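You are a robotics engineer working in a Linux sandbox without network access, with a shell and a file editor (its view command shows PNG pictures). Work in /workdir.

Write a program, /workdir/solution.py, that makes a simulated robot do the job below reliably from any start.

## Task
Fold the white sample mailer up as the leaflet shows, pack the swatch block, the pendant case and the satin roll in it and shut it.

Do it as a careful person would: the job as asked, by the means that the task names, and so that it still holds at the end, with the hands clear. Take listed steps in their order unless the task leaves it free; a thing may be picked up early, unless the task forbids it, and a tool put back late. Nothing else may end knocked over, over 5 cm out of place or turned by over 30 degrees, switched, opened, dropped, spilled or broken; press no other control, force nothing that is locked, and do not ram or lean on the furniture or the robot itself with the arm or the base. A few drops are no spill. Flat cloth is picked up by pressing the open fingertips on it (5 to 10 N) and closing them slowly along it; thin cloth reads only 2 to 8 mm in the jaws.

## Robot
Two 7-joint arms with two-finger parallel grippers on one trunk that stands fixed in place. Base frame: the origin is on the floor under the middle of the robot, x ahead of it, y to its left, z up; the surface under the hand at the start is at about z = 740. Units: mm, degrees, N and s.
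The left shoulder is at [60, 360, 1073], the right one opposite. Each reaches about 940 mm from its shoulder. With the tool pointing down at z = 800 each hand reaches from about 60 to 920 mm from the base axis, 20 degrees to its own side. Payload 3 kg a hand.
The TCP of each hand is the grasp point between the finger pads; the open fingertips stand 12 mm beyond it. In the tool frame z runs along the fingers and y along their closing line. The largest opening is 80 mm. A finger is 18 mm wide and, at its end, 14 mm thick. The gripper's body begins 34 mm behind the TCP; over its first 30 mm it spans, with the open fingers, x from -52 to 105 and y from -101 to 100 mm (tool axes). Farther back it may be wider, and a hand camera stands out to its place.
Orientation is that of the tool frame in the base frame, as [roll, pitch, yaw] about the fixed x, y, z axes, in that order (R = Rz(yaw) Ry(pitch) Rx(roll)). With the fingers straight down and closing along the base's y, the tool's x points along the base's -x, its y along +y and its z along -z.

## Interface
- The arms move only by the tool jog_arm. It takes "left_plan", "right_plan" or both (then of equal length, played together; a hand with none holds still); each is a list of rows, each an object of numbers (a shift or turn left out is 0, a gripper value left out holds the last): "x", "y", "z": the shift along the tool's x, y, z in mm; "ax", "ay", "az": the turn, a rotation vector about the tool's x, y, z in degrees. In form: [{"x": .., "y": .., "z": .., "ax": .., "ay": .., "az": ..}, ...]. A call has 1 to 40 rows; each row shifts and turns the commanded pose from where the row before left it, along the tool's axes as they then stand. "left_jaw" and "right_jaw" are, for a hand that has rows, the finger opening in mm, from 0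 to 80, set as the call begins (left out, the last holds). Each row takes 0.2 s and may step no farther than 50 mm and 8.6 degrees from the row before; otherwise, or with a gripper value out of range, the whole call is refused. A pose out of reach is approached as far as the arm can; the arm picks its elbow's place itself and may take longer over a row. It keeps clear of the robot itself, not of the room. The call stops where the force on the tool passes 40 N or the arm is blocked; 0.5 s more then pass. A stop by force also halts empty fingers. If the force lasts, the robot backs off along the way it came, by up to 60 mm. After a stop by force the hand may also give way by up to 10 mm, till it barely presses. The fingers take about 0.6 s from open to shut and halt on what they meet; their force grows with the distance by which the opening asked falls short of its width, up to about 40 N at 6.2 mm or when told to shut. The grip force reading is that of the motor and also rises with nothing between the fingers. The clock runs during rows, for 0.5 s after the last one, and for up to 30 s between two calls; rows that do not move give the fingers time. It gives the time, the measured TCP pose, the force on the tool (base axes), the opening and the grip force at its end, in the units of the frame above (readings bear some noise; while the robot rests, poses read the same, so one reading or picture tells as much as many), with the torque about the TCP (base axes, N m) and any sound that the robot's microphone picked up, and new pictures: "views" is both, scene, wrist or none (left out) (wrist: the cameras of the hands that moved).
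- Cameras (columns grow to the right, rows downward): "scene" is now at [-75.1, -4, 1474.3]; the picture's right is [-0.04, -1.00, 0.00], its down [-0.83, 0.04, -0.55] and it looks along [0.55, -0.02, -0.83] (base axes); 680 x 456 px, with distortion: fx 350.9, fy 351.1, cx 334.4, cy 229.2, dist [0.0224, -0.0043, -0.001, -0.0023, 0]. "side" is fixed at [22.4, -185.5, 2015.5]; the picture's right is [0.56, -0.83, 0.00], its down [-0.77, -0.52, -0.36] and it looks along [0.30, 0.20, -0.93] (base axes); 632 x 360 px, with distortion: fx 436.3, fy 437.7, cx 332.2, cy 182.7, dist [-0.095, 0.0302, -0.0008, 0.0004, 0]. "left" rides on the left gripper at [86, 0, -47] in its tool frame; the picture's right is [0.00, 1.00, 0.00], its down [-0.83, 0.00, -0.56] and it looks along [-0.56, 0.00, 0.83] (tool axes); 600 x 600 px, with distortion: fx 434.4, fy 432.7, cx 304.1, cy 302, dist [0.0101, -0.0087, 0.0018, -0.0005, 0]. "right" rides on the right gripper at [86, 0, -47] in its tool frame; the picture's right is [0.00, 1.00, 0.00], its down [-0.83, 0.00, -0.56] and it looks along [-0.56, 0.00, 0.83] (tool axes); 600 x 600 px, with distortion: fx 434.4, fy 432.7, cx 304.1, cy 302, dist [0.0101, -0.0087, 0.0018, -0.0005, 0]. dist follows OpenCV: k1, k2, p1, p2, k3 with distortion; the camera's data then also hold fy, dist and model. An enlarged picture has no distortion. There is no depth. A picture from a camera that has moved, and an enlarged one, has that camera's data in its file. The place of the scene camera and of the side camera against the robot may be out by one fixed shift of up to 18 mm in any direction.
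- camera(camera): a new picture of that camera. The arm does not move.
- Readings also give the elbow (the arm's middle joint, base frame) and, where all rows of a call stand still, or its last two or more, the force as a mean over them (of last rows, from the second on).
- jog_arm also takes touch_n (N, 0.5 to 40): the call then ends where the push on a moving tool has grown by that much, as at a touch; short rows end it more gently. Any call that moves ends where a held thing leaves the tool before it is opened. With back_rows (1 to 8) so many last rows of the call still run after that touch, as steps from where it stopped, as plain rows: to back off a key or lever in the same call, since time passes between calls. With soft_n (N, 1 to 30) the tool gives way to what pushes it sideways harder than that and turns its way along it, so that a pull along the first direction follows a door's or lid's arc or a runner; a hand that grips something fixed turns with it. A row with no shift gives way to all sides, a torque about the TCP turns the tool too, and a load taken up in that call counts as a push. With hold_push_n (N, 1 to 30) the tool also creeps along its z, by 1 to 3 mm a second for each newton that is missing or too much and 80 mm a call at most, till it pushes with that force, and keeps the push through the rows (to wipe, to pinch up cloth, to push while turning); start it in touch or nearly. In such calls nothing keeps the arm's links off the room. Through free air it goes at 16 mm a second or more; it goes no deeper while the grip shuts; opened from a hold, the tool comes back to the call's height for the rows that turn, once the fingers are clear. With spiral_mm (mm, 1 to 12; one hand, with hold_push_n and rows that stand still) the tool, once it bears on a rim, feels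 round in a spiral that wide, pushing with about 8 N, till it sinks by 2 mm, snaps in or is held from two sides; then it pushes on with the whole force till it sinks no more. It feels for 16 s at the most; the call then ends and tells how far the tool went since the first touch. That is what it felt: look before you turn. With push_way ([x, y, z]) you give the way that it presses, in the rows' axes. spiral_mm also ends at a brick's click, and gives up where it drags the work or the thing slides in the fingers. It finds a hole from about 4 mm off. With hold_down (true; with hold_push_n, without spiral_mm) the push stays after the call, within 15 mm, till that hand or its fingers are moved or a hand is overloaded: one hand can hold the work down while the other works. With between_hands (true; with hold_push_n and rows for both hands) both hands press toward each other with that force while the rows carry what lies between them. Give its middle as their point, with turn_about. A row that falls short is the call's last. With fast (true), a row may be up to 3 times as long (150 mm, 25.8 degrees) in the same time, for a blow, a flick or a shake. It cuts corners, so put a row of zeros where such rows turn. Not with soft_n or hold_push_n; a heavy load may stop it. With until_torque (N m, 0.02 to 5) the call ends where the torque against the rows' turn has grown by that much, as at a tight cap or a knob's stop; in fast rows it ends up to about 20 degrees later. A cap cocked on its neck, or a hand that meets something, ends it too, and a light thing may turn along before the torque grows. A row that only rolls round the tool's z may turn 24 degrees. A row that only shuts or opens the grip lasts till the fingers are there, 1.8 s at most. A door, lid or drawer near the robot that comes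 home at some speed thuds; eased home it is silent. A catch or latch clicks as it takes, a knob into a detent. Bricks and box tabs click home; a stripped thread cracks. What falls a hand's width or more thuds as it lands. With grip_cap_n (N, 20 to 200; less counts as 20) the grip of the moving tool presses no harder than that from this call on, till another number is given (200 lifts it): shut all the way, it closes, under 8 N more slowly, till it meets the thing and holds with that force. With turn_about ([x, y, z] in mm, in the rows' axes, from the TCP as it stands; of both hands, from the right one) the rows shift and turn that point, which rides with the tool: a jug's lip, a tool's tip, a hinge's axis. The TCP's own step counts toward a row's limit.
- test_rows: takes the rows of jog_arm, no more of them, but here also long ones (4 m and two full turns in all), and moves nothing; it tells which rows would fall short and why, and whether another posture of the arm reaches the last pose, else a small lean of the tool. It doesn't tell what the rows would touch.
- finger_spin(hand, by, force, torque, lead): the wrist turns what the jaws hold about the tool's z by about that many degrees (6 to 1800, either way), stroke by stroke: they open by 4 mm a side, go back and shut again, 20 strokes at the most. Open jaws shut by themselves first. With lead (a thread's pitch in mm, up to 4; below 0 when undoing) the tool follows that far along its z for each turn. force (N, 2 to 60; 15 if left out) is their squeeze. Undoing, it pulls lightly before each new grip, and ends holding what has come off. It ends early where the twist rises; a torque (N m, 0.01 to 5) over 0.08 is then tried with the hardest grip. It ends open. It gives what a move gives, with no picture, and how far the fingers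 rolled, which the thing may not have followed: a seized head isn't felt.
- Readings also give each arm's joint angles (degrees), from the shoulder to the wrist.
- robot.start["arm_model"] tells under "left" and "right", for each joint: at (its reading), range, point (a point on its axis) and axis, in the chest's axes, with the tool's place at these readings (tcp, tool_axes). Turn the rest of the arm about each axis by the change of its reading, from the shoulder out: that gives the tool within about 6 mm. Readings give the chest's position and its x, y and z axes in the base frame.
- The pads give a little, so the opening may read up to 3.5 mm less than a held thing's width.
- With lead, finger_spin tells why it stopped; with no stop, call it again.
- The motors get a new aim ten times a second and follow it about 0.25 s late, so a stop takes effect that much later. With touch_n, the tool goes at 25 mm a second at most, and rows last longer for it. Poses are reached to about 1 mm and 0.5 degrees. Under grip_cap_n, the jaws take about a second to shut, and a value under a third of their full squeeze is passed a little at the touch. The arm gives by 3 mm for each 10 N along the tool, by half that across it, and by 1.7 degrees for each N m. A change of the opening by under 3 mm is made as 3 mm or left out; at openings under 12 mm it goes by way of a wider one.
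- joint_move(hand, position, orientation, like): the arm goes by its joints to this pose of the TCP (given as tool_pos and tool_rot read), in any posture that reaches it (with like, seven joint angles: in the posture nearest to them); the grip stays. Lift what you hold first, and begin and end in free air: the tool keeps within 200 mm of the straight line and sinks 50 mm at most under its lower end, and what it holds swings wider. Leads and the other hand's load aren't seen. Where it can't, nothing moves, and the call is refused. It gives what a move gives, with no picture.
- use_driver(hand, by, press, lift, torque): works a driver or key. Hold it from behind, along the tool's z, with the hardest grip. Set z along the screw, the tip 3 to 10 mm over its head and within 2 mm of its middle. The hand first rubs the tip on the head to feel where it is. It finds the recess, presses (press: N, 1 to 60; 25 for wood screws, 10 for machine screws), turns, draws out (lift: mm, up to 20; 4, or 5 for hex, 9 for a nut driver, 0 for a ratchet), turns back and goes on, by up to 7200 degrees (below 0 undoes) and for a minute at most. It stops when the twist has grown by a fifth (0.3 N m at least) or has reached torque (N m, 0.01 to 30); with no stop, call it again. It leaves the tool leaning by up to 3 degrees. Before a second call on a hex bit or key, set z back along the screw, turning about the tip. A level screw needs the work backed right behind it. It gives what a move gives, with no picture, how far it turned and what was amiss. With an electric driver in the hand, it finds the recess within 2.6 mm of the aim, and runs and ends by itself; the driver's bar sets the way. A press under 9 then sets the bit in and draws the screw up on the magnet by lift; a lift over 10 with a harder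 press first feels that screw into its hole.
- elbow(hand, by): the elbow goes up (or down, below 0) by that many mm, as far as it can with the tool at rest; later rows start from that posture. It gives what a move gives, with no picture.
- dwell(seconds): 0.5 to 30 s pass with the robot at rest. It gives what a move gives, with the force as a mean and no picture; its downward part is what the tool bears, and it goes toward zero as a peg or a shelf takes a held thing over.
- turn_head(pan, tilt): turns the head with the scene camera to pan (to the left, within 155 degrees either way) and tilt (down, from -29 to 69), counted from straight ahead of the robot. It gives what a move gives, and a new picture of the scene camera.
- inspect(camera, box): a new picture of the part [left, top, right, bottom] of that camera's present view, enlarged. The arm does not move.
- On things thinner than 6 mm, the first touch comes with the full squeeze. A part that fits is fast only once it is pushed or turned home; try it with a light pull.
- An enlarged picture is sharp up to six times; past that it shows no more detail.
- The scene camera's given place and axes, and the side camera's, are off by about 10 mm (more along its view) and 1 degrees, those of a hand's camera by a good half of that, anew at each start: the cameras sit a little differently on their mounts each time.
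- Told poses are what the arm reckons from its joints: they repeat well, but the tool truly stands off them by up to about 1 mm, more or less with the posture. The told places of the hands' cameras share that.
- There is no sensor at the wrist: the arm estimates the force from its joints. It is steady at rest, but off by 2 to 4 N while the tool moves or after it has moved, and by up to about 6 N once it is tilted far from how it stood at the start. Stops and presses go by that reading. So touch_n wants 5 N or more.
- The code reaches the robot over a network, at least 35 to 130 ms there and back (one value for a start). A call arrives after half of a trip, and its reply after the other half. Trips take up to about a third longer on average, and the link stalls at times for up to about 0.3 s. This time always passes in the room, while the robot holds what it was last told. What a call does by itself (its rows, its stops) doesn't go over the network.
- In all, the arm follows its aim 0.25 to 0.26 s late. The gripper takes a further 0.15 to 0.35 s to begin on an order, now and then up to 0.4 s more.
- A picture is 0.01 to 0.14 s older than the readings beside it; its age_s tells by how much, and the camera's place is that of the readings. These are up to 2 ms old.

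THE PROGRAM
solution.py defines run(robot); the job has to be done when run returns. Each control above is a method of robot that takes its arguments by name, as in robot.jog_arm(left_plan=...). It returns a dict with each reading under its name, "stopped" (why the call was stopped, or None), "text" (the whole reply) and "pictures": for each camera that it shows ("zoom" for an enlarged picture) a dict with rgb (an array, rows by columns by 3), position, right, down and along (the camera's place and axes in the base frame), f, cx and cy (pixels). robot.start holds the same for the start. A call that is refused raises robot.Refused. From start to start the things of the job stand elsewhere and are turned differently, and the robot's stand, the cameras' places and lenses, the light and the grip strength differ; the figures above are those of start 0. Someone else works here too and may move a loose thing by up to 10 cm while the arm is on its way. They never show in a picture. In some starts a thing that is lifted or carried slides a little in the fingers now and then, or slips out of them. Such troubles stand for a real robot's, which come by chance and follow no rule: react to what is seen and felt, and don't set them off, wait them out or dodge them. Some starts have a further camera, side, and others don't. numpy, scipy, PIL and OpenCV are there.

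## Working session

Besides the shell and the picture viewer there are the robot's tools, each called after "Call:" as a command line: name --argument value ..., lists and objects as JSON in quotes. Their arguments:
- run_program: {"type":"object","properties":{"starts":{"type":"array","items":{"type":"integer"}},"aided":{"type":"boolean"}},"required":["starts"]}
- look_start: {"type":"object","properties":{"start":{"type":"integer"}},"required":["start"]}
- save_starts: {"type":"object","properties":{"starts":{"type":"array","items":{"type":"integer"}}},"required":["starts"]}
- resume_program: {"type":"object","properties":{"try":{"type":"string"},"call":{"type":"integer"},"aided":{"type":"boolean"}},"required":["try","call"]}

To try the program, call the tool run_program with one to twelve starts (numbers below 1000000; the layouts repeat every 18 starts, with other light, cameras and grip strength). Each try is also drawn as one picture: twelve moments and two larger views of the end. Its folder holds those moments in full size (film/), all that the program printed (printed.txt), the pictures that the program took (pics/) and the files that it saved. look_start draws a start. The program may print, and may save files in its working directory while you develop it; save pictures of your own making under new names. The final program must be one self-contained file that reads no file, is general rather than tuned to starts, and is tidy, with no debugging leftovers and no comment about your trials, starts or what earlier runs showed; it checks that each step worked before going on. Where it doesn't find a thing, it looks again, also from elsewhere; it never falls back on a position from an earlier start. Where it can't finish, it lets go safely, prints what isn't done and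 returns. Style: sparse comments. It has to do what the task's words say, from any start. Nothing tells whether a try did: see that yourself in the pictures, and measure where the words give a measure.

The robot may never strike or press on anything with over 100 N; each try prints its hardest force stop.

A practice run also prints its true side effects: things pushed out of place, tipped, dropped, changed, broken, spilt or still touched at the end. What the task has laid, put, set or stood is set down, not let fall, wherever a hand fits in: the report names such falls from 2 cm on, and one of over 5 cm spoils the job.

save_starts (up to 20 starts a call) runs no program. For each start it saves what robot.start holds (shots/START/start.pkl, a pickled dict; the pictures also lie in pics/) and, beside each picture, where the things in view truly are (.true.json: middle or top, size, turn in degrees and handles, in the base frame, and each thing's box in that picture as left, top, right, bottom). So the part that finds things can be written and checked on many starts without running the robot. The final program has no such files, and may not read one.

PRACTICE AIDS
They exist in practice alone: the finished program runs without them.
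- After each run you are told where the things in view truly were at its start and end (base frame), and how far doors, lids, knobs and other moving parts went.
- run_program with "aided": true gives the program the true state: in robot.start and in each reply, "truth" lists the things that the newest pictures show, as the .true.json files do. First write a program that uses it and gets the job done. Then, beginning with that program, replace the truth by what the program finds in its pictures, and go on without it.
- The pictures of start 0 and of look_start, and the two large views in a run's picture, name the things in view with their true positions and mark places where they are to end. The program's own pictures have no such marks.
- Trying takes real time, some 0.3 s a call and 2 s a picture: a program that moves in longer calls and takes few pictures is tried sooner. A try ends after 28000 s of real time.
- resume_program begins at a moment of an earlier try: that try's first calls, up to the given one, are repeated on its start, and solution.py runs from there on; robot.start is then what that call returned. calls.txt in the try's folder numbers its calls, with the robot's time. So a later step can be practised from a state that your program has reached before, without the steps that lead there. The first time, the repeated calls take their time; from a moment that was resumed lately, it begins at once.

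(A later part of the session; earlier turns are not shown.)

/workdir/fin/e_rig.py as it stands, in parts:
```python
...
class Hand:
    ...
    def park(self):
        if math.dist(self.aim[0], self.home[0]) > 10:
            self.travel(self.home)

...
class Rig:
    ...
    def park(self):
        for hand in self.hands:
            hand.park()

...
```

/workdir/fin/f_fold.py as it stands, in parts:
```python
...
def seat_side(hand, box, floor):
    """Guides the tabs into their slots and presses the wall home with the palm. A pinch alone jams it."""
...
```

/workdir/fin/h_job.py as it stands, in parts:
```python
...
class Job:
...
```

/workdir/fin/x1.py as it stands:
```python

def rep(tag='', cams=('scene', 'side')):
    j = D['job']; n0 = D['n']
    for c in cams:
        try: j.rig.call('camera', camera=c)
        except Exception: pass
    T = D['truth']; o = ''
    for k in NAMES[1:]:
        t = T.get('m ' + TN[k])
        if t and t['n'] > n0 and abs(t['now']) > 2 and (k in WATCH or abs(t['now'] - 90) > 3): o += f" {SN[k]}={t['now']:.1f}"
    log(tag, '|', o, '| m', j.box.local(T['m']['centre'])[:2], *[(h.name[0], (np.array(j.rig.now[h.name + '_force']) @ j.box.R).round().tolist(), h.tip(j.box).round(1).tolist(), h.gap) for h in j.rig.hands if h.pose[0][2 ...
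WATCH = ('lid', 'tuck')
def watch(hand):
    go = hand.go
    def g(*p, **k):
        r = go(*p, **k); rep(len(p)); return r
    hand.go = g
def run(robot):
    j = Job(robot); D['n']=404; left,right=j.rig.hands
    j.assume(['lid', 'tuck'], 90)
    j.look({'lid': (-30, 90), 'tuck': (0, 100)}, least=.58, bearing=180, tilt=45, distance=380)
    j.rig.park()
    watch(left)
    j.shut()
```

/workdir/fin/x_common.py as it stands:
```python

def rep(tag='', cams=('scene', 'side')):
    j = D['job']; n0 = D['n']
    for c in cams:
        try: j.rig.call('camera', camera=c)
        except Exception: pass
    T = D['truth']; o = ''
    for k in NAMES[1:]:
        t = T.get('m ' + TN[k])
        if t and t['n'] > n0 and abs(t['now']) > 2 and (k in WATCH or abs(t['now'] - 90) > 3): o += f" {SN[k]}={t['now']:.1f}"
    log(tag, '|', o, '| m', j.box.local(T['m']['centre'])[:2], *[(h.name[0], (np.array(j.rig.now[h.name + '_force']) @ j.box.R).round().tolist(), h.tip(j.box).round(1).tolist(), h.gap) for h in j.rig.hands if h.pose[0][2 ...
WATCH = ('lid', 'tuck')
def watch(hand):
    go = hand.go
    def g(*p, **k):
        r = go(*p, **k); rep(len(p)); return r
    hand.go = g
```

Call:
run_program --starts '[0,2,4,15]' --aided true

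```text
start 0: the program ran to its end; ended at 682 s after 373 calls; force stops 0; side effects: none; picture: runs/094_start0/film.png
truly, at the start (base frame, mm): white sample mailer middle [375.0, 82.0, 741.0], turned -62.0 degrees; swatch block middle [543.0, -210.0, 758.0], turned -82.0 degrees; white sample mailer inside top [378.0, 83.0, 743.0], turned -62.0 degrees; pendant case middle [458.0, -217.0, 758.0], turned -89.0 degrees; satin roll middle [373.0, -224.0, 758.0], turned -85.0 degrees; white sample mailer back wall middle [461.0, 127.0, 741.0], turned to -0.0 degrees (shut 90.0, open 0.0); white sample mailer right back ear middle [524.0, 6.0, 741.0], turned to 0.0 degrees (shut 90.0, open 0.0); white sample mailer right outer wall middle [438.0, -38.0, 741.0], turned to 0.0 degrees (shut 90.0, open 0.0); white sample mailer right lid wing middle [604.0, 71.0, 741.0], turned to 0.0 degrees (shut 90.0, open 0.0); white sample mailer lid middle [546.0, 172.0, 741.0], turned to 0.0 degrees (shut 90.0, open 0.0); white sample mailer right wall top middle [452.0, -64.0, 741.0], turned to 0.0 degrees (shut 90.0, open 0.0); white sample mailer right inner wall middle [465.0, -90.0, 741.0], turned to 0.0 degrees (shut 90.0, open 0.0); sample board middle [458.0, -217.0, 744.0], turned -85.0 degrees; white sample mailer front wall middle [288.0, 36.0, 741.0], turned to 0.0 degrees (shut 90.0, open 0.0); white sample mailer left back ear middle [396.0, 248.0, 741.0], turned to 0.0 degrees (shut 90.0, open 0.0); white sample mailer right front ear middle [353.0, -85.0, 741.0], turned to -0.0 degrees (shut 90.0, open 0.0)
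truly, at the end (base frame, mm): white sample mailer middle [463.0, 204.0, 741.0], turned -91.0 degrees; swatch block middle [468.0, 246.0, 752.0], turned -1.0 degrees; white sample mailer inside top [467.0, 204.0, 743.0], turned -91.0 degrees; pendant case middle [435.0, 164.0, 752.0], turned -92.0 degrees; satin roll middle [373.0, -224.0, 758.0], turned -85.0 degrees; white sample mailer left lid wing middle [554.0, 318.0, 866.0], turned to 0.0 degrees (shut 90.0, open 0.0); sample board middle [458.0, -217.0, 744.0], turned -85.0 degrees; white sample mailer left wall top middle [466.0, 309.0, 795.0], turned to 89.5 degrees (shut 90.0, open 0.0); white sample mailer left front ear middle [426.0, 310.0, 767.0], turned to 89.6 degrees (shut 90.0, open 0.0); white sample mailer left outer wall middle [466.0, 312.0, 768.0], turned to 89.5 degrees (shut 90.0, open 0.0); white sample mailer left inner wall middle [465.0, 305.0, 768.0], turned to 89.7 degrees (shut 90.0, open 0.0); white sample mailer tuck flap middle [571.0, 201.0, 953.0], turned to -0.8 degrees (shut 90.0, open 0.0); white sample mailer left back ear middle [505.0, 308.0, 767.0], turned to 89.6 degrees (shut 90.0, open 0.0)
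truly, parts that move: white sample mailer back wall turns from 90 (shut) to 0 (open) degrees: -0 at the start, -0 to 130.5 on the way, 89.3 at the end; white sample mailer right back ear turns from 90 (shut) to 0 (open) degrees: 0 at the start, -1.1 to 169.9 on the way, 89.6 at the end; white sample mailer right outer wall turns from 90 (shut) to 0 (open) degrees: 0 at the start, -0.1 to 90.5 on the way, 89.5 at the end; white sample mailer right lid wing turns from 90 (shut) to 0 (open) degrees: 0 at the start, 0 to 0.2 on the way, 0.2 at the end; white sample mailer lid turns from 90 (shut) to 0 (open) degrees: 0 at the start, -30.3 to 23 on the way, -11.8 at the end; white sample mailer right wall top turns from 90 (shut) to 0 (open) degrees: 0 at the start, 0 to 98.3 on the way, 90.6 at the end; white sample mailer right inner wall turns from 90 (shut) to 0 (open) degrees: 0 at the start, 0 to 109.9 on the way, 88.6 at the end; white sample mailer front wall turns from 90 (shut) to 0 (open) degrees: 0 at the start, 0 to 136.1 on the way, 89.3 at the end
Backing out: a place is out of reach
Backing out: a place is out of reach
Backing out: a place is out of reach
Backing out: a place is out of reach
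Stopped: it did not work in several tries. Not done: pack the samples; fold the wings of the lid; shut the lid.

start 2: the program ran to its end; ended at 818 s after 433 calls; force stops 4, the hardest at 45 N; side effects: none; picture: runs/094_start2/film.png
truly, at the start (base frame, mm): white sample mailer middle [439.0, 222.0, 741.0], turned -123.0 degrees; swatch block middle [436.0, -219.0, 758.0], turned -139.0 degrees; white sample mailer inside top [442.0, 220.0, 743.0], turned -123.0 degrees; pendant case middle [384.0, -152.0, 758.0], turned -146.0 degrees; satin roll middle [332.0, -85.0, 758.0], turned -142.0 degrees; mailing box lid middle [744.0, -187.0, 900.0], turned to 25.8 degrees (shut 0.0, open 125.0); white sample mailer left back ear middle [594.0, 285.0, 741.0], turned to 0.0 degrees (shut 90.0, open 0.0); white sample mailer left outer wall middle [511.0, 336.0, 741.0], turned to 0.0 degrees (shut 90.0, open 0.0); white sample mailer left wall top middle [528.0, 361.0, 741.0], turned to 0.0 degrees (shut 90.0, open 0.0); white sample mailer left inner wall middle [543.0, 386.0, 741.0], turned to 0.0 degrees (shut 90.0, open 0.0); white sample mailer back wall middle [521.0, 169.0, 741.0], turned to -0.0 degrees (shut 90.0, open 0.0); white sample mailer left lid wing middle [668.0, 214.0, 741.0], turned to 0.0 degrees (shut 90.0, open 0.0); mailing box middle [741.0, -187.0, 781.0], turned -83.0 degrees; white sample mailer left front ear middle [431.0, 390.0, 741.0], turned to -0.0 degrees (shut 90.0, open 0.0); white sample mailer lid middle [602.0, 117.0, 741.0], turned to 0.0 degrees (shut 90.0, open 0.0); white sample mailer front wall middle [356.0, 275.0, 741.0], turned to 0.0 degrees (shut 90.0, open 0.0)
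truly, at the end (base frame, mm): white sample mailer middle [471.0, 325.0, 741.0], turned -94.0 degrees; swatch block middle [436.0, -219.0, 758.0], turned -139.0 degrees; white sample mailer inside top [475.0, 325.0, 743.0], turned -94.0 degrees; pendant case middle [384.0, -152.0, 758.0], turned -146.0 degrees; satin roll middle [332.0, -85.0, 758.0], turned -142.0 degrees; white sample mailer left lid wing middle [580.0, 435.0, 862.0], turned to -1.3 degrees (shut 90.0, open 0.0); white sample mailer left inner wall middle [479.0, 442.0, 802.0], turned to 49.5 degrees (shut 90.0, open 0.0); white sample mailer left wall top middle [481.0, 465.0, 787.0], turned to 49.7 degrees (shut 90.0, open 0.0); white sample mailer left front ear middle [439.0, 434.0, 767.0], turned to 86.9 degrees (shut 90.0, open 0.0); white sample mailer tuck flap middle [605.0, 317.0, 946.0], turned to -0.8 degrees (shut 90.0, open 0.0); white sample mailer left outer wall middle [480.0, 450.0, 763.0], turned to 51.9 degrees (shut 90.0, open 0.0); white sample mailer left back ear middle [519.0, 429.0, 768.0], turned to 87.9 degrees (shut 90.0, open 0.0); white sample mailer lid middle [571.0, 319.0, 860.0], turned to -18.6 degrees (shut 90.0, open 0.0); white sample mailer front wall middle [400.0, 330.0, 768.0], turned to 89.3 degrees (shut 90.0, open 0.0); sample board middle [384.0, -152.0, 744.0], turned -142.0 degrees; white sample mailer back wall middle [544.0, 321.0, 768.0], turned to 87.1 degrees (shut 90.0, open 0.0)
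truly, parts that move: mailing box lid turns from 0 (shut) to 125 (open) degrees: 25.8 at the start, 25.8 to 25.8 on the way, 25.8 at the end; white sample mailer left back ear turns from 90 (shut) to 0 (open) degrees: 0 at the start, -1 to 171.1 on the way, 87.9 at the end; white sample mailer left outer wall turns from 90 (shut) to 0 (open) degrees: 0 at the start, 0 to 91 on the way, 51.9 at the end; white sample mailer left wall top turns from 90 (shut) to 0 (open) degrees: 0 at the start, 0 to 99 on the way, 49.7 at the end; white sample mailer left inner wall turns from 90 (shut) to 0 (open) degrees: 0 at the start, 0 to 110 on the way, 49.5 at the end; white sample mailer back wall turns from 90 (shut) to 0 (open) degrees: -0 at the start, -0 to 133.6 on the way, 87.1 at the end; white sample mailer left lid wing turns from 90 (shut) to 0 (open) degrees: 0 at the start, -1.9 to 0.1 on the way, -1.3 at the end; white sample mailer left front ear turns from 90 (shut) to 0 (open) degrees: -0 at the start, -1 to 169.2 on the way, 86.9 at the end
Backing out: a place is out of reach
Backing out: stopped in row 1 (left hand): the force on the tool passed its limit at 40 N (the readings are from after the stop); the commanded pose is now the measured one
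Backing out: stopped in row 3 (right hand): the force on the tool passed its limit at 40 N (the readings are from after the stop); the commanded pose is now the measured one
Backing out: stopped in row 24 (right hand): the force on the tool passed its limit at 44 N (the readings are from after the stop); the commanded pose is now the measured one
Backing out: stopped in row 24 (left hand): the force on the tool passed its limit at 45 N (the readings are from after the stop); the commanded pose is now the measured one
Stopped: it did not work in several tries. Not done: lock the left side; pack the samples; fold the wings of the lid; shut the lid.

start 4: the program ran to its end; ended at 20 s after 10 calls; force stops 0; side effects: none; picture: runs/094_start4/film.png
truly, at the start (base frame, mm): white sample mailer middle [510.0, 163.0, 741.0], turned -108.0 degrees; swatch block middle [496.0, -192.0, 758.0], turned 135.0 degrees; white sample mailer inside top [514.0, 162.0, 743.0], turned -108.0 degrees; pendant case middle [559.0, -135.0, 758.0], turned 128.0 degrees; satin roll middle [622.0, -78.0, 758.0], turned 132.0 degrees; sample board middle [559.0, -135.0, 744.0], turned 132.0 degrees; white sample mailer left outer wall middle [551.0, 292.0, 741.0], turned to 0.0 degrees (shut 90.0, open 0.0); white sample mailer left wall top middle [560.0, 321.0, 741.0], turned to 0.0 degrees (shut 90.0, open 0.0); white sample mailer left inner wall middle [569.0, 349.0, 741.0], turned to 0.0 degrees (shut 90.0, open 0.0); white sample mailer left front ear middle [459.0, 323.0, 741.0], turned to -0.0 degrees (shut 90.0, open 0.0); white sample mailer left back ear middle [644.0, 265.0, 741.0], turned to 0.0 degrees (shut 90.0, open 0.0); white sample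 mailer right lid wing middle [663.0, -7.0, 741.0], turned to 0.0 degrees (shut 90.0, open 0.0); white sample mailer front wall middle [417.0, 193.0, 741.0], turned to 0.0 degrees (shut 90.0, open 0.0); white sample mailer right back ear middle [561.0, 4.0, 741.0], turned to 0.0 degrees (shut 90.0, open 0.0); white sample mailer back wall middle [604.0, 134.0, 741.0], turned to -0.0 degrees (shut 90.0, open 0.0); mailing box lid middle [945.0, -183.0, 900.0], turned to 25.8 degrees (shut 0.0, open 125.0)
truly, at the end (base frame, mm): white sample mailer middle [510.0, 163.0, 741.0], turned -108.0 degrees; swatch block middle [496.0, -192.0, 758.0], turned 135.0 degrees; white sample mailer inside top [514.0, 162.0, 743.0], turned -108.0 degrees; pendant case middle [559.0, -135.0, 758.0], turned 128.0 degrees; satin roll middle [622.0, -78.0, 758.0], turned 132.0 degrees; white sample mailer left front ear middle [459.0, 323.0, 741.0], turned to -0.0 degrees (shut 90.0, open 0.0)
truly, parts that move: white sample mailer left outer wall turns from 90 (shut) to 0 (open) degrees: 0 at the start, 0 to 0 on the way, 0 at the end; white sample mailer left wall top turns from 90 (shut) to 0 (open) degrees: 0 at the start, 0 to 0 on the way, 0 at the end; white sample mailer left inner wall turns from 90 (shut) to 0 (open) degrees: 0 at the start, 0 to 0 on the way, 0 at the end; white sample mailer left front ear turns from 90 (shut) to 0 (open) degrees: -0 at the start, -0 to -0 on the way, -0 at the end; white sample mailer left back ear turns from 90 (shut) to 0 (open) degrees: 0 at the start, 0 to 0 on the way, 0 at the end; white sample mailer right lid wing turns from 90 (shut) to 0 (open) degrees: 0 at the start, 0 to 0 on the way, 0 at the end; white sample mailer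 front wall turns from 90 (shut) to 0 (open) degrees: 0 at the start, 0 to 0 on the way, 0 at the end; white sample mailer right back ear turns from 90 (shut) to 0 (open) degrees: 0 at the start, 0 to 0 on the way, 0 at the end
Stopped: a place is out of reach. Not done: find the blank and the samples; fold the front wall up; fold the back wall up; fold the ears in and lock the right side; lock the left side; pack the samples; fold the wings of the lid; shut the lid.

start 15: the program ran to its end; ended at 644 s after 347 calls; force stops 0; side effects: none; picture: runs/094_start15/film.png
truly, at the start (base frame, mm): white sample mailer middle [325.0, 29.0, 741.0], turned -87.0 degrees; swatch block middle [280.0, -282.0, 758.0], turned 98.0 degrees; white sample mailer inside top [329.0, 29.0, 743.0], turned -87.0 degrees; pendant case middle [364.0, -275.0, 758.0], turned 91.0 degrees; satin roll middle [449.0, -268.0, 758.0], turned 95.0 degrees; white sample mailer lid middle [519.0, 39.0, 741.0], turned to 0.0 degrees (shut 90.0, open 0.0); white sample mailer tuck flap middle [612.0, 44.0, 741.0], turned to 0.0 degrees (shut 90.0, open 0.0); white sample mailer right lid wing middle [529.0, -77.0, 741.0], turned to 0.0 degrees (shut 90.0, open 0.0); white sample mailer back wall middle [423.0, 34.0, 741.0], turned to -0.0 degrees (shut 90.0, open 0.0); white sample mailer left lid wing middle [516.0, 156.0, 741.0], turned to 0.0 degrees (shut 90.0, open 0.0); sample board middle [364.0, -275.0, 744.0], turned 95.0 degrees; leaflet middle [788.0, 179.0, 873.0], turned -88.0 degrees; white sample mailer right back ear middle [429.0, -103.0, 741.0], turned to 0.0 degrees (shut 90.0, open 0.0); white sample mailer left back ear middle [414.0,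 171.0, 741.0], turned to 0.0 degrees (shut 90.0, open 0.0); white sample mailer right inner wall middle [336.0, -165.0, 741.0], turned to 0.0 degrees (shut 90.0, open 0.0); white sample mailer right outer wall middle [332.0, -106.0, 741.0], turned to 0.0 degrees (shut 90.0, open 0.0)
truly, at the end (base frame, mm): white sample mailer middle [428.0, 198.0, 741.0], turned -91.0 degrees; swatch block middle [280.0, -282.0, 758.0], turned 98.0 degrees; white sample mailer inside top [432.0, 198.0, 743.0], turned -91.0 degrees; pendant case middle [364.0, -275.0, 758.0], turned 91.0 degrees; satin roll middle [449.0, -268.0, 758.0], turned 95.0 degrees; white sample mailer left lid wing middle [522.0, 313.0, 865.0], turned to 0.1 degrees (shut 90.0, open 0.0); sample board middle [364.0, -275.0, 744.0], turned 95.0 degrees; white sample mailer left wall top middle [430.0, 304.0, 795.0], turned to 90.1 degrees (shut 90.0, open 0.0); white sample mailer left front ear middle [390.0, 304.0, 767.0], turned to 89.6 degrees (shut 90.0, open 0.0); white sample mailer left outer wall middle [430.0, 307.0, 768.0], turned to 89.5 degrees (shut 90.0, open 0.0); white sample mailer left inner wall middle [430.0, 300.0, 768.0], turned to 89.1 degrees (shut 90.0, open 0.0); white sample mailer tuck flap middle [545.0, 196.0, 951.0], turned to -1.0 degrees (shut 90.0, open 0.0); white sample mailer left back ear middle [470.0, 303.0, 767.0], turned to 89.6 degrees (shut 90.0, open 0.0); orange t-shirt middle [520.0, 818.0, 776.0], its own corners (two of the hem, then the upper outer ends) [[525.0, 739.0, 745.0], [517.0, 811.0, 745.0], [619.0, 868.0, 745.0], [444.0, 763.0, 745.0]], the middle of its top edge [543.0, 902.0, 749.0], 20% lying open; garment tub middle [530.0, 815.0, 782.0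], turned 0.0 degrees
truly, parts that move: white sample mailer lid turns from 90 (shut) to 0 (open) degrees: 0 at the start, -33.9 to 23.2 on the way, -15.2 at the end; white sample mailer tuck flap turns from 90 (shut) to 0 (open) degrees: 0 at the start, -1.3 to 4.2 on the way, -1 at the end; white sample mailer right lid wing turns from 90 (shut) to 0 (open) degrees: 0 at the start, 0 to 0.4 on the way, 0.3 at the end; white sample mailer back wall turns from 90 (shut) to 0 (open) degrees: -0 at the start, -0 to 130.2 on the way, 89.2 at the end; white sample mailer left lid wing turns from 90 (shut) to 0 (open) degrees: 0 at the start, 0 to 0.2 on the way, 0.1 at the end; white sample mailer right back ear turns from 90 (shut) to 0 (open) degrees: 0 at the start, -0.6 to 170.3 on the way, 89.6 at the end; white sample mailer left back ear turns from 90 (shut) to 0 (open) degrees: 0 at the start, -0.6 to 168.7 on the way, 89.6 at the end; white sample mailer right inner wall turns from 90 (shut) to 0 (open) degrees: 0 at the start, 0 to 109.5 on the way, 90.3 at the end
Backing out: the tabs of the right side do not go home
Backing out: a place is out of reach
Backing out: a place is out of reach
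Backing out: a place is out of reach
Backing out: a place is out of reach
Stopped: it did not work in several tries. Not done: pack the samples; fold the wings of the lid; shut the lid.
```

```bash
cd /workdir; W=150 fin/lg 4 'PRINT|STOP|REFUSED|SHORT|HEARD|> [a-z_]*$|seat'
```

```text
== runs/094_start0 367 682.2 s joint_move
20 > raise_front
49 > raise_back
101 > lock_right
197 STOP stopped in row 3 (right hand): the held thing left the tool; the commanded pose is now the
202 > seat_side right 0
205 STOP stopped in row 2 (right hand): the held thing left the tool; the commanded pose is now the
207 HEARD click, click
210   < seat_side None ('r', [101.9, 0.8, 9.8], 15.1)
221 > lock_left
258 > seat_side left 0
269 HEARD click, click
272   < seat_side None ('l', [-105.2, 8.4, 9.5], 15.3)
285 > pack_all
336 REFUSED joint_move was refused: it found no way there; nothing moved left [ 365. -223. 1040.]
338 SHORT ['left hand out of reach, approached as far as the arm can: row 3 (row 3: the arm would meet the other arm; short by 9.0 mm and 0.0 degrees)
338 PRINT Backing out: a place is out of reach
345 REFUSED joint_move was refused: it found no way there; nothing moved left [ 365. -223. 1040.]
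347 SHORT ['left hand out of reach, approached as far as the arm can: row 3 (row 3: the arm would meet the other arm; short by 9.0 mm and 0.0 degrees)
347 PRINT Backing out: a place is out of reach
348 REFUSED joint_move was refused: it found no way there; nothing moved left [ 380.  560. 1100.]
356 REFUSED joint_move was refused: it found no way there; nothing moved left [ 365. -223. 1040.]
358 SHORT ['left hand out of reach, approached as far as the arm can: row 3 (row 3: the arm would meet the other arm; short by 10.0 mm and 0.0 degrees
358 PRINT Backing out: a place is out of reach
359 REFUSED joint_move was refused: it found no way there; nothing moved left [ 380.  560. 1100.]
367 REFUSED joint_move was refused: it found no way there; nothing moved left [ 365. -223. 1040.]
369 SHORT ['left hand out of reach, approached as far as the arm can: row 3 (row 3: the arm would meet the other arm; short by 9.0 mm and 0.0 degrees)
369 PRINT Backing out: a place is out of reach
373 PRINT Stopped: it did not work in several tries. Not done: pack the samples; fold the wings of the lid; shut the lid.
== runs/094_start15 343 643.8 s joint_move
18 > raise_front
47 > raise_back
99 > lock_right
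199 > seat_side right 1
234 PRINT Backing out: the tabs of the right side do not go home
247 > lock_left
262 HEARD click, click
284 > seat_side left 0
295 HEARD click, click
298   < seat_side None ('l', [-106.7, 9.0, 9.8], 15.4)
311 > pack_all
314 REFUSED joint_move was refused: it found no way there; nothing moved left [ 276. -275. 1040.]
316 SHORT ['left hand out of reach, approached as far as the arm can: row 3 (row 3: the arm would meet the other arm; short by 33.0 mm and 0.0 degrees
316 PRINT Backing out: a place is out of reach
323 REFUSED joint_move was refused: it found no way there; nothing moved left [ 276. -275. 1040.]
325 SHORT ['left hand out of reach, approached as far as the arm can: row 3 (row 3: the arm would meet the other arm; short by 33.0 mm and 0.0 degrees
325 PRINT Backing out: a place is out of reach
332 REFUSED joint_move was refused: it found no way there; nothing moved left [ 277. -275. 1040.]
334 SHORT ['left hand out of reach, approached as far as the arm can: row 3 (row 3: the arm would meet the other arm; short by 33.0 mm and 0.0 degrees
334 PRINT Backing out: a place is out of reach
341 REFUSED joint_move was refused: it found no way there; nothing moved left [ 277. -275. 1040.]
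343 SHORT ['left hand out of reach, approached as far as the arm can: row 3 (row 3: the arm would meet the other arm; short by 33.0 mm and 0.0 degrees
343 PRINT Backing out: a place is out of reach
347 PRINT Stopped: it did not work in several tries. Not done: pack the samples; fold the wings of the lid; shut the lid.
== runs/094_start2 433 817.9 s joint_move
19 > raise_front
106 > raise_back
159 > lock_right
259 > seat_side right 1
263 HEARD click, click
266   < seat_side None ('r', [100.5, 1.3, 10.0], 15.2)
268 PRINT Backing out: a place is out of reach
303 STOP stopped in row 1 (left hand): the force on the tool passed its limit at 40 N (the readings
303 PRINT Backing out: stopped in row 1 (left hand): the force on the tool passed its limit at 40 N (the readings are from after the stop); the comman
323 > lock_left
360 STOP stopped in row 3 (right hand): the force on the tool passed its limit at 40 N (the reading
360 PRINT Backing out: stopped in row 3 (right hand): the force on the tool passed its limit at 40 N (the readings are from after the stop); the comma
391 STOP stopped in row 24 (right hand): the force on the tool passed its limit at 44 N (the readin
391 PRINT Backing out: stopped in row 24 (right hand): the force on the tool passed its limit at 44 N (the readings are from after the stop); the comm
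421 STOP stopped in row 24 (left hand): the force on the tool passed its limit at 45 N (the reading
421 PRINT Backing out: stopped in row 24 (left hand): the force on the tool passed its limit at 45 N (the readings are from after the stop); the comma
433 PRINT Stopped: it did not work in several tries. Not done: lock the left side; pack the samples; fold the wings of the lid; shut the lid.
== runs/094_start4 9 20.2 s joint_move
7 REFUSED joint_move was refused: it found no way there; nothing moved right [ 697.   43. 1040.]
9 SHORT ['right hand out of reach, approached as far as the arm can: row 3 (row 3: the arm is stretched; short by 29.0 mm and 0.0 degrees)']
10 PRINT Stopped: a place is out of reach. Not done: find the blank and the samples; fold the front wall up; fold the back wall up; fold the ears in a
```

```bash
cd /workdir; cut -c1-200 runs/094_start2/log.txt
```

```text
3 FIT scene q0.87 [427. 218.] -123 mv [ 2. -3.] err [ 9.9 -8.4] -0.1
5 FIT right q0.49 [436. 222.] -122 mv [-9.  6.] err [ 1.3 -2.7] 1.2
15 FIT scene q0.87 [426. 218.] -123 mv [ 9. -9.] err [ 9.9 -8.5] -0.1
19 > raise_front
19 > pin_for_front left right
30 > fold_front left right
47 FIT left q0.98 [439. 220.] -122 mv [1. 0.] err [1.5 0.9] 0.5 F 1/0
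48 > pin_for_front left right
59 > fold_front left right
76 FIT left q0.98 [438. 220.] -122 mv [ 1. -1.] err [1.8 1. ] -0.4 F 4/3
77 > pin_for_front left right
88 > fold_front left right
105 FIT left q0.96 [449. 213.] -120 mv [-0. 13.] err [1.4 1.2] -0.2 F 74/77
106 > raise_back
106 > carry 218 -15
121 FIT left q0.96 [457. 216.] -15 mv [-2. -3.] err [ 0.1 -1.2] 0.1 F 78/77
122 > pin_for_back right
130 > fold_back left right
158 FIT left q0.91 [456. 215.] -15 mv [-0. -1.] err [ 0.8 -1.1] -0.0 F 75/75 B 65/66 lid 1/0
159 > lock_right
159 > carry 331 -90
173 FIT left q0.93 [458. 330.] -90 mv [ 2. -2.] err [ 0.8 -0. ] 0.1 F 74/77 B 59/59 lid 1/0
174 > pin_side right
184 FIT left q0.92 [457. 331.] -90 mv [-0. -1.] err [ 0.4 -0.5] 0.0 F 74/77 B 59/59 lid 1/0
184 > fold_ears left
198 FIT left q0.91 [458. 331.] -90 mv [0. 0.] err [ 0.5 -0.3] 0.1 F 66/70 B 57/57 lid 0/0 Lfe 87/87 Lbe 88
198 > pin_ears left
212   < pin_ears None ('l', [-95.2, 0.6, 50.7], 37.0)
218 FIT right q0.87 [459. 330.] -90 mv [0. 1.] err [0.6 0.6] -0.1 F 84/87 B 87/88 lid -27/-28 tuck -4/-1
218 > fold_ears right
232 FIT right q0.76 [459. 331.] -90 mv [-0.  0.] err [0.5 0. ] 0.6 lid -31/-30 tuck -4 Rfe 88/87 Rbe 89/88
232 > roll_side right
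257   < roll_side 0.5574939680012676 ('r', [104.9, 0.9, 19.6], 9.2)
257 > unpin_ears left
259 > seat_side right 1
263 HEARD click, click
266   < seat_side None ('r', [100.5, 1.3, 10.0], 15.2)
268 PRINT Backing out: a place is out of reach
279 FIT right q0.78 [460. 333.] -90 mv [-3.  1.] err [-0.2 -0.1] -0.5 F 84/88 B 88/87 lid -13/-12 Ro 84/89 Rt -1/90 Ri -1/90
281 > pin_side right
291 FIT left q0.61 [459. 332.] -91 mv [ 1. -1.] err [ 1.7 -1. ] -0.6 F 85/88 B 87/87 lid -11/-12 Ro 84/89 Rt -1/90 Ri -1/90
291 > pin_ears left
303 STOP stopped in row 1 (left hand): the force on the tool passed its limit at 40 N (the readings
303 PRINT Backing out: stopped in row 1 (left hand): the force on the tool passed its limit at 40 N (the readings are from after the stop); the commanded pose is now the measured one
313 FIT right q0.27 [469. 299.] -85 mv [33. 11.] err [38.4  0.4] 6.5 F 78/91 B 83/88 lid -13/-20 Ro 82/90 Rt 0/89 Ri 0/90
313 FIT right q0.17 [466. 218.] -86 mv [114.   8.] err [118.3  -8.8] 6.3 F 90/91 B 93/88 lid 10/-20 Ro 88/90 Rt 0/89 Ri 0/90
317 FIT right q0.28 [471. 299.] -85 mv [33. 12.] err [37.8  1.9] 6.7 F 88/91 B 83/88 lid -10/-20 Ro 82/90 Rt 0/89 Ri 0/90
317 FIT right q0.20 [458. 278.] -89 mv [54. -0.] err [58.9 -9.2] 3.3 F 91/91 B 89/88 lid -15/-20 Ro 83/90 Rt 0/89 Ri 45/90
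321 FIT right q0.79 [467. 337.] -92 mv [-5.  8.] err [0.2 0.6] -0.3 F 92/91 B 86/88 lid -17/-20 Ro 89/90 Rt 27/89 Ri 0/90
323 > lock_left
323 > clamp_side right
332   < clamp_side None ('r', [103.1, -51.7, 10.2], 9.2)
335 FIT left q0.83 [466. 338.] -93 mv [-1. -1.] err [ 0.3 -0.9] 0.4 lid -17/-19 Lfe 88 Lbe 89
335 > roll_side left
360 STOP stopped in row 3 (right hand): the force on the tool passed its limit at 40 N (the reading
360 PRINT Backing out: stopped in row 3 (right hand): the force on the tool passed its limit at 40 N (the readings are from after the stop); the commanded pose is now the measured one
371 FIT left q0.77 [468. 338.] -92 mv [-0.  2.] err [1.  0.1] 0.6 F 87/91 B 89/87 lid -21/-19 Lo 52/52 Lt 42/56 Li 66/56
373 > clamp_side right
382   < clamp_side None ('r', [102.6, -51.7, 10.1], 9.4)
385 FIT left q0.83 [469. 339.] -92 mv [-1.  1.] err [0.7 1.1] 0.5 lid -20/-19 Lfe 95 Lbe 65
385 > fold_ears left
391 STOP stopped in row 24 (right hand): the force on the tool passed its limit at 44 N (the readin
391 PRINT Backing out: stopped in row 24 (right hand): the force on the tool passed its limit at 44 N (the readings are from after the stop); the commanded pose is now the measured one
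401 FIT left q0.82 [470. 331.] -93 mv [8. 1.] err [ 0.5 -0.2] -0.1 F 87/90 B 88/87 lid -20/-19 Lfe 95/88 Lbe 65/88 Lo 52/52 Lt 49/50 Li 53/50
403 > clamp_side right
412   < clamp_side None ('r', [102.8, -51.6, 10.2], 9.2)
415 FIT left q0.85 [471. 333.] -93 mv [-1.  1.] err [ 0.1 -0.2] -0.2 lid -19/-19 Lfe 115 Lbe 65
415 > fold_ears left
421 STOP stopped in row 24 (left hand): the force on the tool passed its limit at 45 N (the reading
421 PRINT Backing out: stopped in row 24 (left hand): the force on the tool passed its limit at 45 N (the readings are from after the stop); the commanded pose is now the measured one
431 FIT left q0.80 [472. 325.] -94 mv [8. 1.] err [0.  0.7] 0.3 F 86/89 B 88/87 lid -19/-19 Lfe 115/87 Lbe 65/88 Lo 53/52 Lt 45/50 Li 56/50
433 PRINT Stopped: it did not work in several tries. Not done: lock the left side; pack the samples; fold the wings of the lid; shut the lid.
```

```bash
cd /workdir; cut -c1-200 runs/094_start15/log.txt | sed -n 1,60p; echo; cut -c1-200 runs/094_start0/log.txt | sed -n '/pack_all/,$p' | head -30; cat runs/094_start4/log.txt
```

```text
3 FIT scene q0.87 [327.  29.] -87 mv [-3.  5.] err [-0.4  1.7] 0.4
5 FIT right q0.39 [331.  29.] -87 mv [0. 4.] err [-0.1  5.8] -0.0
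14 FIT scene q0.88 [327.  29.] -87 mv [-0.  2.] err [-0.3  1.6] 0.4
18 > raise_front
18 > pin_for_front left right
29 > fold_front left right
46 FIT left q0.95 [341.  29.] -86 mv [ 1. 17.] err [-0.5 -1.8] -0.5 F 73/76
47 > raise_back
47 > carry 100 -15
61 FIT left q0.96 [427.  99.] -15 mv [-2. -3.] err [-1.6  0.1] -0.4 F 76/76
62 > pin_for_back right
70 > fold_back left right
98 FIT left q0.90 [427.  96.] -16 mv [ 0. -2.] err [-1.7 -0.4] -0.6 F 76/76 B 64/64 lid -2/-3
99 > lock_right
99 > carry 200 -90
113 FIT left q0.87 [425. 197.] -90 mv [ 3. -4.] err [-0.3 -0.8] -0.1 F 73/76 B 58/58 lid -1/-3
114 > pin_side right
124 FIT left q0.91 [425. 198.] -90 mv [-0. -1.] err [-0.5 -1.4] -0.1 F 73/76 B 58/58 lid -2/-3
124 > fold_ears left
138 FIT left q0.88 [425. 197.] -90 mv [0. 0.] err [-0.3 -1.3] -0.0 F 65/69 B 55/55 lid -2/-3 Lfe 87/87 Lbe 87
138 > pin_ears left
152   < pin_ears None ('l', [-94.7, -0.5, 50.0], 36.9)
158 FIT right q0.90 [427. 197.] -90 mv [0. 2.] err [ 0.2 -0.4] -0.3 F 86/89 B 89/90 lid -31/-32 tuck -3/-1
158 > fold_ears right
172 FIT right q0.86 [427. 197.] -91 mv [-0.  0.] err [-0.3 -0. ] -0.7 lid -33/-34 tuck -3 Rfe 89/88 Rbe 88/87
172 > roll_side right
197   < roll_side 0.6574939680012903 ('r', [104.4, 0.6, 20.7], 11.0)
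197 > unpin_ears left
199 > seat_side right 1
234 PRINT Backing out: the tabs of the right side do not go home
245 FIT right q0.79 [425. 195.] -91 mv [ 2. -2.] err [0.1 0.2] -0.9 F 81/84 B 84/84 lid -16/-15 tuck -3/-1 Ro 90/90 Rt 3/70 Ri 28/108
247 > lock_left
247 > clamp_side right
256   < clamp_side None ('r', [103.8, -51.1, 12.3], 10.0)
259 FIT left q0.87 [425. 196.] -91 mv [-1. -0.] err [ 0.1 -1.8] -0.4 lid -15/-15 Lfe 87 Lbe 87 Rt 90/75 Ri 90/105
259 > roll_side left
262 HEARD click, click
284   < roll_side 0.3574939680013358 ('l', [-106.8, 8.3, 20.0], 9.2)
284 > seat_side left 0
295 HEARD click, click
298   < seat_side None ('l', [-106.7, 9.0, 9.8], 15.4)
309 FIT left q0.83 [427. 198.] -91 mv [-2.  1.] err [ 0.  -1.4] -0.3 F 86/89 B 90/89 lid -16/-15 Lo 90/90 Lt 88/90 Li 100/89
311 > pack_all
311 > carry 200 -95
311 > pack swatch block
314 REFUSED joint_move was refused: it found no way there; nothing moved left [ 276. -275. 1040.]
316 SHORT ['left hand out of reach, approached as far as the arm can: row 3 (row 3: the arm would meet the other arm; short by 33.0 mm and 0.0 degrees)']
316 PRINT Backing out: a place is out of reach
319 FIT left q0.70 [426. 198.] -91 mv [-0. -1.] err [-0.  -2.1] -0.4 lid -17/-15
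323 REFUSED joint_move was refused: it found no way there; nothing moved left [ 276. -275. 1040.]
325 SHORT ['left hand out of reach, approached as far as the arm can: row 3 (row 3: the arm would meet the other arm; short by 33.0 mm and 0.0 degrees)']
325 PRINT Backing out: a place is out of reach
328 FIT left q0.70 [426. 198.] -91 mv [-0. -0.] err [-0.3 -2.4] -0.4 lid -17/-15
332 REFUSED joint_move was refused: it found no way there; nothing moved left [ 277. -275. 1040.]
334 SHORT ['left hand out of reach, approached as far as the arm can: row 3 (row 3: the arm would meet the other arm; short by 33.0 mm and 0.0 degrees)']
334 PRINT Backing out: a place is out of reach
337 FIT left q0.70 [426. 198.] -91 mv [0. 0.] err [-0.  -2.3] -0.4 lid -17/-15
341 REFUSED joint_move was refused: it found no way there; nothing moved left [ 277. -275. 1040.]
343 SHORT ['left hand out of reach, approached as far as the arm can: row 3 (row 3: the arm would meet the other arm; short by 33.0 mm and 0.0 degrees)']
343 PRINT Backing out: a place is out of reach

285 > pack_all
285 > carry 200 -90
285 > pack swatch block
290 SPOT swatch [ 544. -208.] top 767  box [409.  91.] err [0.7 1.5] 0 a -0
292 SPOT swatch [ 544. -209.] top 767  box [409.  91.] err [0.7 1.4] -0 a -0
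292 > pick right swatch block
297   < pick None ('r', [409.4, 91.3, 14.9], 44.5)
300 > set_down right swatch block
308 FIT left q0.69 [462. 205.] -92 mv [-2. -1.] err [-0.8 -1. ] -0.6 lid -13/-12
308 SPOT swatch [466. 247.] top 765  box [-42.   3.] err [-1.7 -0.1] 4 a -0
309 > pack pendant case
314 SPOT pendan [ 457. -215.] top 768  box [420.   7.] err [-0.5  1.9] 1 a -0
316 SPOT pendan [ 458. -215.] top 767  box [419.   7.] err [-0.4  2.3] -0 a -0
316 > pick right pendant case
321   < pick None ('r', [419.3, 8.0, 15.3], 50.4)
324 > set_down right pendant case
332 FIT left q0.69 [462. 204.] -91 mv [ 1. -0.] err [ 0.2 -1.3] -0.4 lid -13/-12
332 SPOT swatch [466. 247.] top 765  box [-43.   3.] err [-2.   0.7] 4 a -0
332 SPOT pendan [434. 166.] top 765  box [ 39. -27.] err [-1.4  1.6] 4 a 0
333 > pack satin roll
336 REFUSED joint_move was refused: it found no way there; nothing moved left [ 365. -223. 1040.]
338 SHORT ['left hand out of reach, approached as far as the arm can: row 3 (row 3: the arm would meet the other arm; short by 9.0 mm and 0.0 degrees)']
338 PRINT Backing out: a place is out of reach
341 FIT left q0.68 [462. 205.] -92 mv [-1. -0.] err [-0.5 -1.5] -0.6 lid -13/-12
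341 SPOT swatch [466. 247.] top 765  box [-42.   3.] err [-2.2  0.8] 4 a -0
341 SPOT pendan [433. 166.] top 764  box [ 40. -27.] err [-1.5  1.7] 3 a 0
345 REFUSED joint_move was refused: it found no way there; nothing moved left [ 365. -223. 1040.]
347 SHORT ['left hand out of reach, approached as far as the arm can: row 3 (row 3: the arm would meet the other arm; short by 9.0 mm and 0.0 degrees)']
347 PRINT Backing out: a place is out of reach
348 REFUSED joint_move was refused: it found no way there; nothing moved left [ 380.  560. 1100.]
4 FIT scene q0.93 [510. 143.] -106 mv [-7. -6.] err [19.6  5.7] 1.5
6 FIT right q0.89 [511. 167.] -107 mv [-24.  -6.] err [-4.4 -0. ] 0.8
7 REFUSED joint_move was refused: it found no way there; nothing moved right [ 697.   43. 1040.]
9 SHORT ['right hand out of reach, approached as far as the arm can: row 3 (row 3: the arm is stretched; short by 29.0 mm and 0.0 degrees)']
10 PRINT Stopped: a place is out of reach. Not done: find the blank and the samples; fold the front wall up; fold the back wall up; fold the ears in and lock the right side; lock the left side; pack the samples; fold the wings of the lid; shut the lid.
```

```bash
cd /workdir; sed -n '197,212p' runs/094_start15/calls.txt | cut -c1-220; ls runs/094_start15 | head -50; sed -n '266,270p;356,361p' runs/094_start2/calls.txt | cut -c1-250
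```

```text
197 380.6 s jog_arm
198 382.1 s jog_arm
199 383.8 s jog_arm
200 386.1 s jog_arm
201 387.7 s jog_arm
202 390.5 s jog_arm
203 392.6 s jog_arm
204 394.2 s jog_arm
205 396.3 s jog_arm
206 397.8 s jog_arm
207 399.6 s jog_arm
208 400.7 s jog_arm
209 403.4 s jog_arm
210 405.6 s jog_arm
211 407.1 s jog_arm
212 409.3 s jog_arm
003_fit.pkl
005_fit.pkl
014_fit.pkl
029_confirm.pkl
046_fit.pkl
061_fit.pkl
070_confirm.pkl
098_fit.pkl
113_fit.pkl
124_fit.pkl
138_fit.pkl
158_fit.pkl
172_fit.pkl
245_fit.pkl
259_fit.pkl
309_fit.pkl
319_fit.pkl
328_fit.pkl
337_fit.pkl
346_fit.pkl
calls.txt
film
film.png
log.txt
pics
printed.txt
solution.py
states.txt
266 506.8 s jog_arm
267 509.1 s jog_arm
268 510.1 s jog_arm
269 511.9 s jog_arm
270 513.2 s jog_arm
356 671.3 s jog_arm
357 673.1 s jog_arm
358 674.2 s jog_arm
359 675.9 s jog_arm
360 676.9 s jog_arm
361 678.4 s jog_arm
```

```bash
cd /workdir/fin; cp x_common.py x1.py; cat >> x1.py <<'E'
WATCH=('right roof','right inner','right outer','front','back','right front ear','right back ear')
def run(robot):
    j = Job(robot); left,right=j.rig.hands
    rep('start'); left.park(); 
    watch(right)
    seat_side(right,j.box,.66)
E
./mk run=094_start15 at=seat_side extra=x1.py
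```

```text
resume 094_start15 199
```

Call:
resume_program --try "094_start15" --call 199 --aided true

```text
start 15: the program crashed; ended at 457 s after 109 calls; force stops 0; side effects: sample mailer right roll is still touched; picture: runs/095_start15/film.png
truly, at the start (base frame, mm): white sample mailer middle [325.0, 29.0, 741.0], turned -87.0 degrees; swatch block middle [280.0, -282.0, 758.0], turned 98.0 degrees; white sample mailer inside top [329.0, 29.0, 743.0], turned -87.0 degrees; pendant case middle [364.0, -275.0, 758.0], turned 91.0 degrees; satin roll middle [449.0, -268.0, 758.0], turned 95.0 degrees; white sample mailer lid middle [519.0, 39.0, 741.0], turned to 0.0 degrees (shut 90.0, open 0.0); white sample mailer tuck flap middle [612.0, 44.0, 741.0], turned to 0.0 degrees (shut 90.0, open 0.0); white sample mailer right lid wing middle [529.0, -77.0, 741.0], turned to 0.0 degrees (shut 90.0, open 0.0); white sample mailer back wall middle [423.0, 34.0, 741.0], turned to -0.0 degrees (shut 90.0, open 0.0); white sample mailer left lid wing middle [516.0, 156.0, 741.0], turned to 0.0 degrees (shut 90.0, open 0.0); sample board middle [364.0, -275.0, 744.0], turned 95.0 degrees; leaflet middle [788.0, 179.0, 873.0], turned -88.0 degrees; white sample mailer right back ear middle [429.0, -103.0, 741.0], turned to 0.0 degrees (shut 90.0, open 0.0); white sample mailer left back ear middle [414.0, 171.0, 741.0], turned to 0.0 degrees (shut 90.0, open 0.0); white sample mailer right inner wall middle [336.0, -165.0, 741.0], turned to 0.0 degrees (shut 90.0, open 0.0); white sample mailer right outer wall middle [332.0, -106.0, 741.0], turned to 0.0 degrees (shut 90.0, open 0.0)
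truly, at the end (base frame, mm): white sample mailer middle [428.0, 197.0, 741.0], turned -90.0 degrees; swatch block middle [280.0, -282.0, 758.0], turned 98.0 degrees; white sample mailer inside top [432.0, 196.0, 743.0], turned -90.0 degrees; pendant case middle [364.0, -275.0, 758.0], turned 91.0 degrees; satin roll middle [449.0, -268.0, 758.0], turned 95.0 degrees; white sample mailer right outer wall middle [428.0, 88.0, 768.0], turned to 90.0 degrees (shut 90.0, open 0.0); white sample mailer right inner wall middle [428.0, 96.0, 771.0], turned to 107.6 degrees (shut 90.0, open 0.0); white sample mailer right wall top middle [428.0, 92.0, 796.0], turned to 70.1 degrees (shut 90.0, open 0.0); white sample mailer right front ear middle [385.0, 92.0, 770.0], turned to 90.2 degrees (shut 90.0, open 0.0); white sample mailer right back ear middle [470.0, 91.0, 770.0], turned to 90.2 degrees (shut 90.0, open 0.0); white sample mailer front wall middle [354.0, 197.0, 768.0], turned to 84.0 degrees (shut 90.0, open 0.0); white sample mailer back wall middle [503.0, 196.0, 768.0], turned to 84.0 degrees (shut 90.0, open 0.0); white sample mailer right lid wing middle [532.0, 79.0, 862.0], turned to 0.3 degrees (shut 90.0, open 0.0); white sample mailer lid middle [532.0, 196.0, 859.0], turned to -16.1 degrees (shut 90.0, open 0.0); white sample mailer left front ear middle [387.0, 304.0, 770.0], turned to 86.4 degrees (shut 90.0, open 0.0); white sample mailer left back ear middle [471.0, 303.0, 770.0], turned to 86.6 degrees (shut 90.0, open 0.0)
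truly, parts that move: white sample mailer lid turns from 90 (shut) to 0 (open) degrees: 0 at the start, -34.6 to 23.2 on the way, -16.1 at the end; white sample mailer tuck flap turns from 90 (shut) to 0 (open) degrees: 0 at the start, -1.3 to 4.2 on the way, -1.2 at the end; white sample mailer right lid wing turns from 90 (shut) to 0 (open) degrees: 0 at the start, 0 to 0.4 on the way, 0.3 at the end; white sample mailer back wall turns from 90 (shut) to 0 (open) degrees: -0 at the start, -0 to 130.2 on the way, 84 at the end; white sample mailer left lid wing turns from 90 (shut) to 0 (open) degrees: 0 at the start, 0 to 0.2 on the way, 0.1 at the end; white sample mailer right back ear turns from 90 (shut) to 0 (open) degrees: 0 at the start, -0.6 to 170.4 on the way, 90.2 at the end; white sample mailer left back ear turns from 90 (shut) to 0 (open) degrees: 0 at the start, -0.6 to 170.1 on the way, 86.6 at the end; white sample mailer right inner wall turns from 90 (shut) to 0 (open) degrees: 0 at the start, 0 to 109.4 on the way, 107.6 at the end
Traceback (most recent call last):
  File "solution.py", line 1903, in run
    seat_side(right,j.box,.66)
    ~~~~~~~~~^^^^^^^^^^^^^^^^^
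  File "solution.py", line 1852, in g
    r = f(*a, **k)
  File "solution.py", line 1148, in seat_side
    raise Trouble(f'the tabs of the {hand.name} side do not go home')
<run_path>.Trouble: the tabs of the right side do not go home
```

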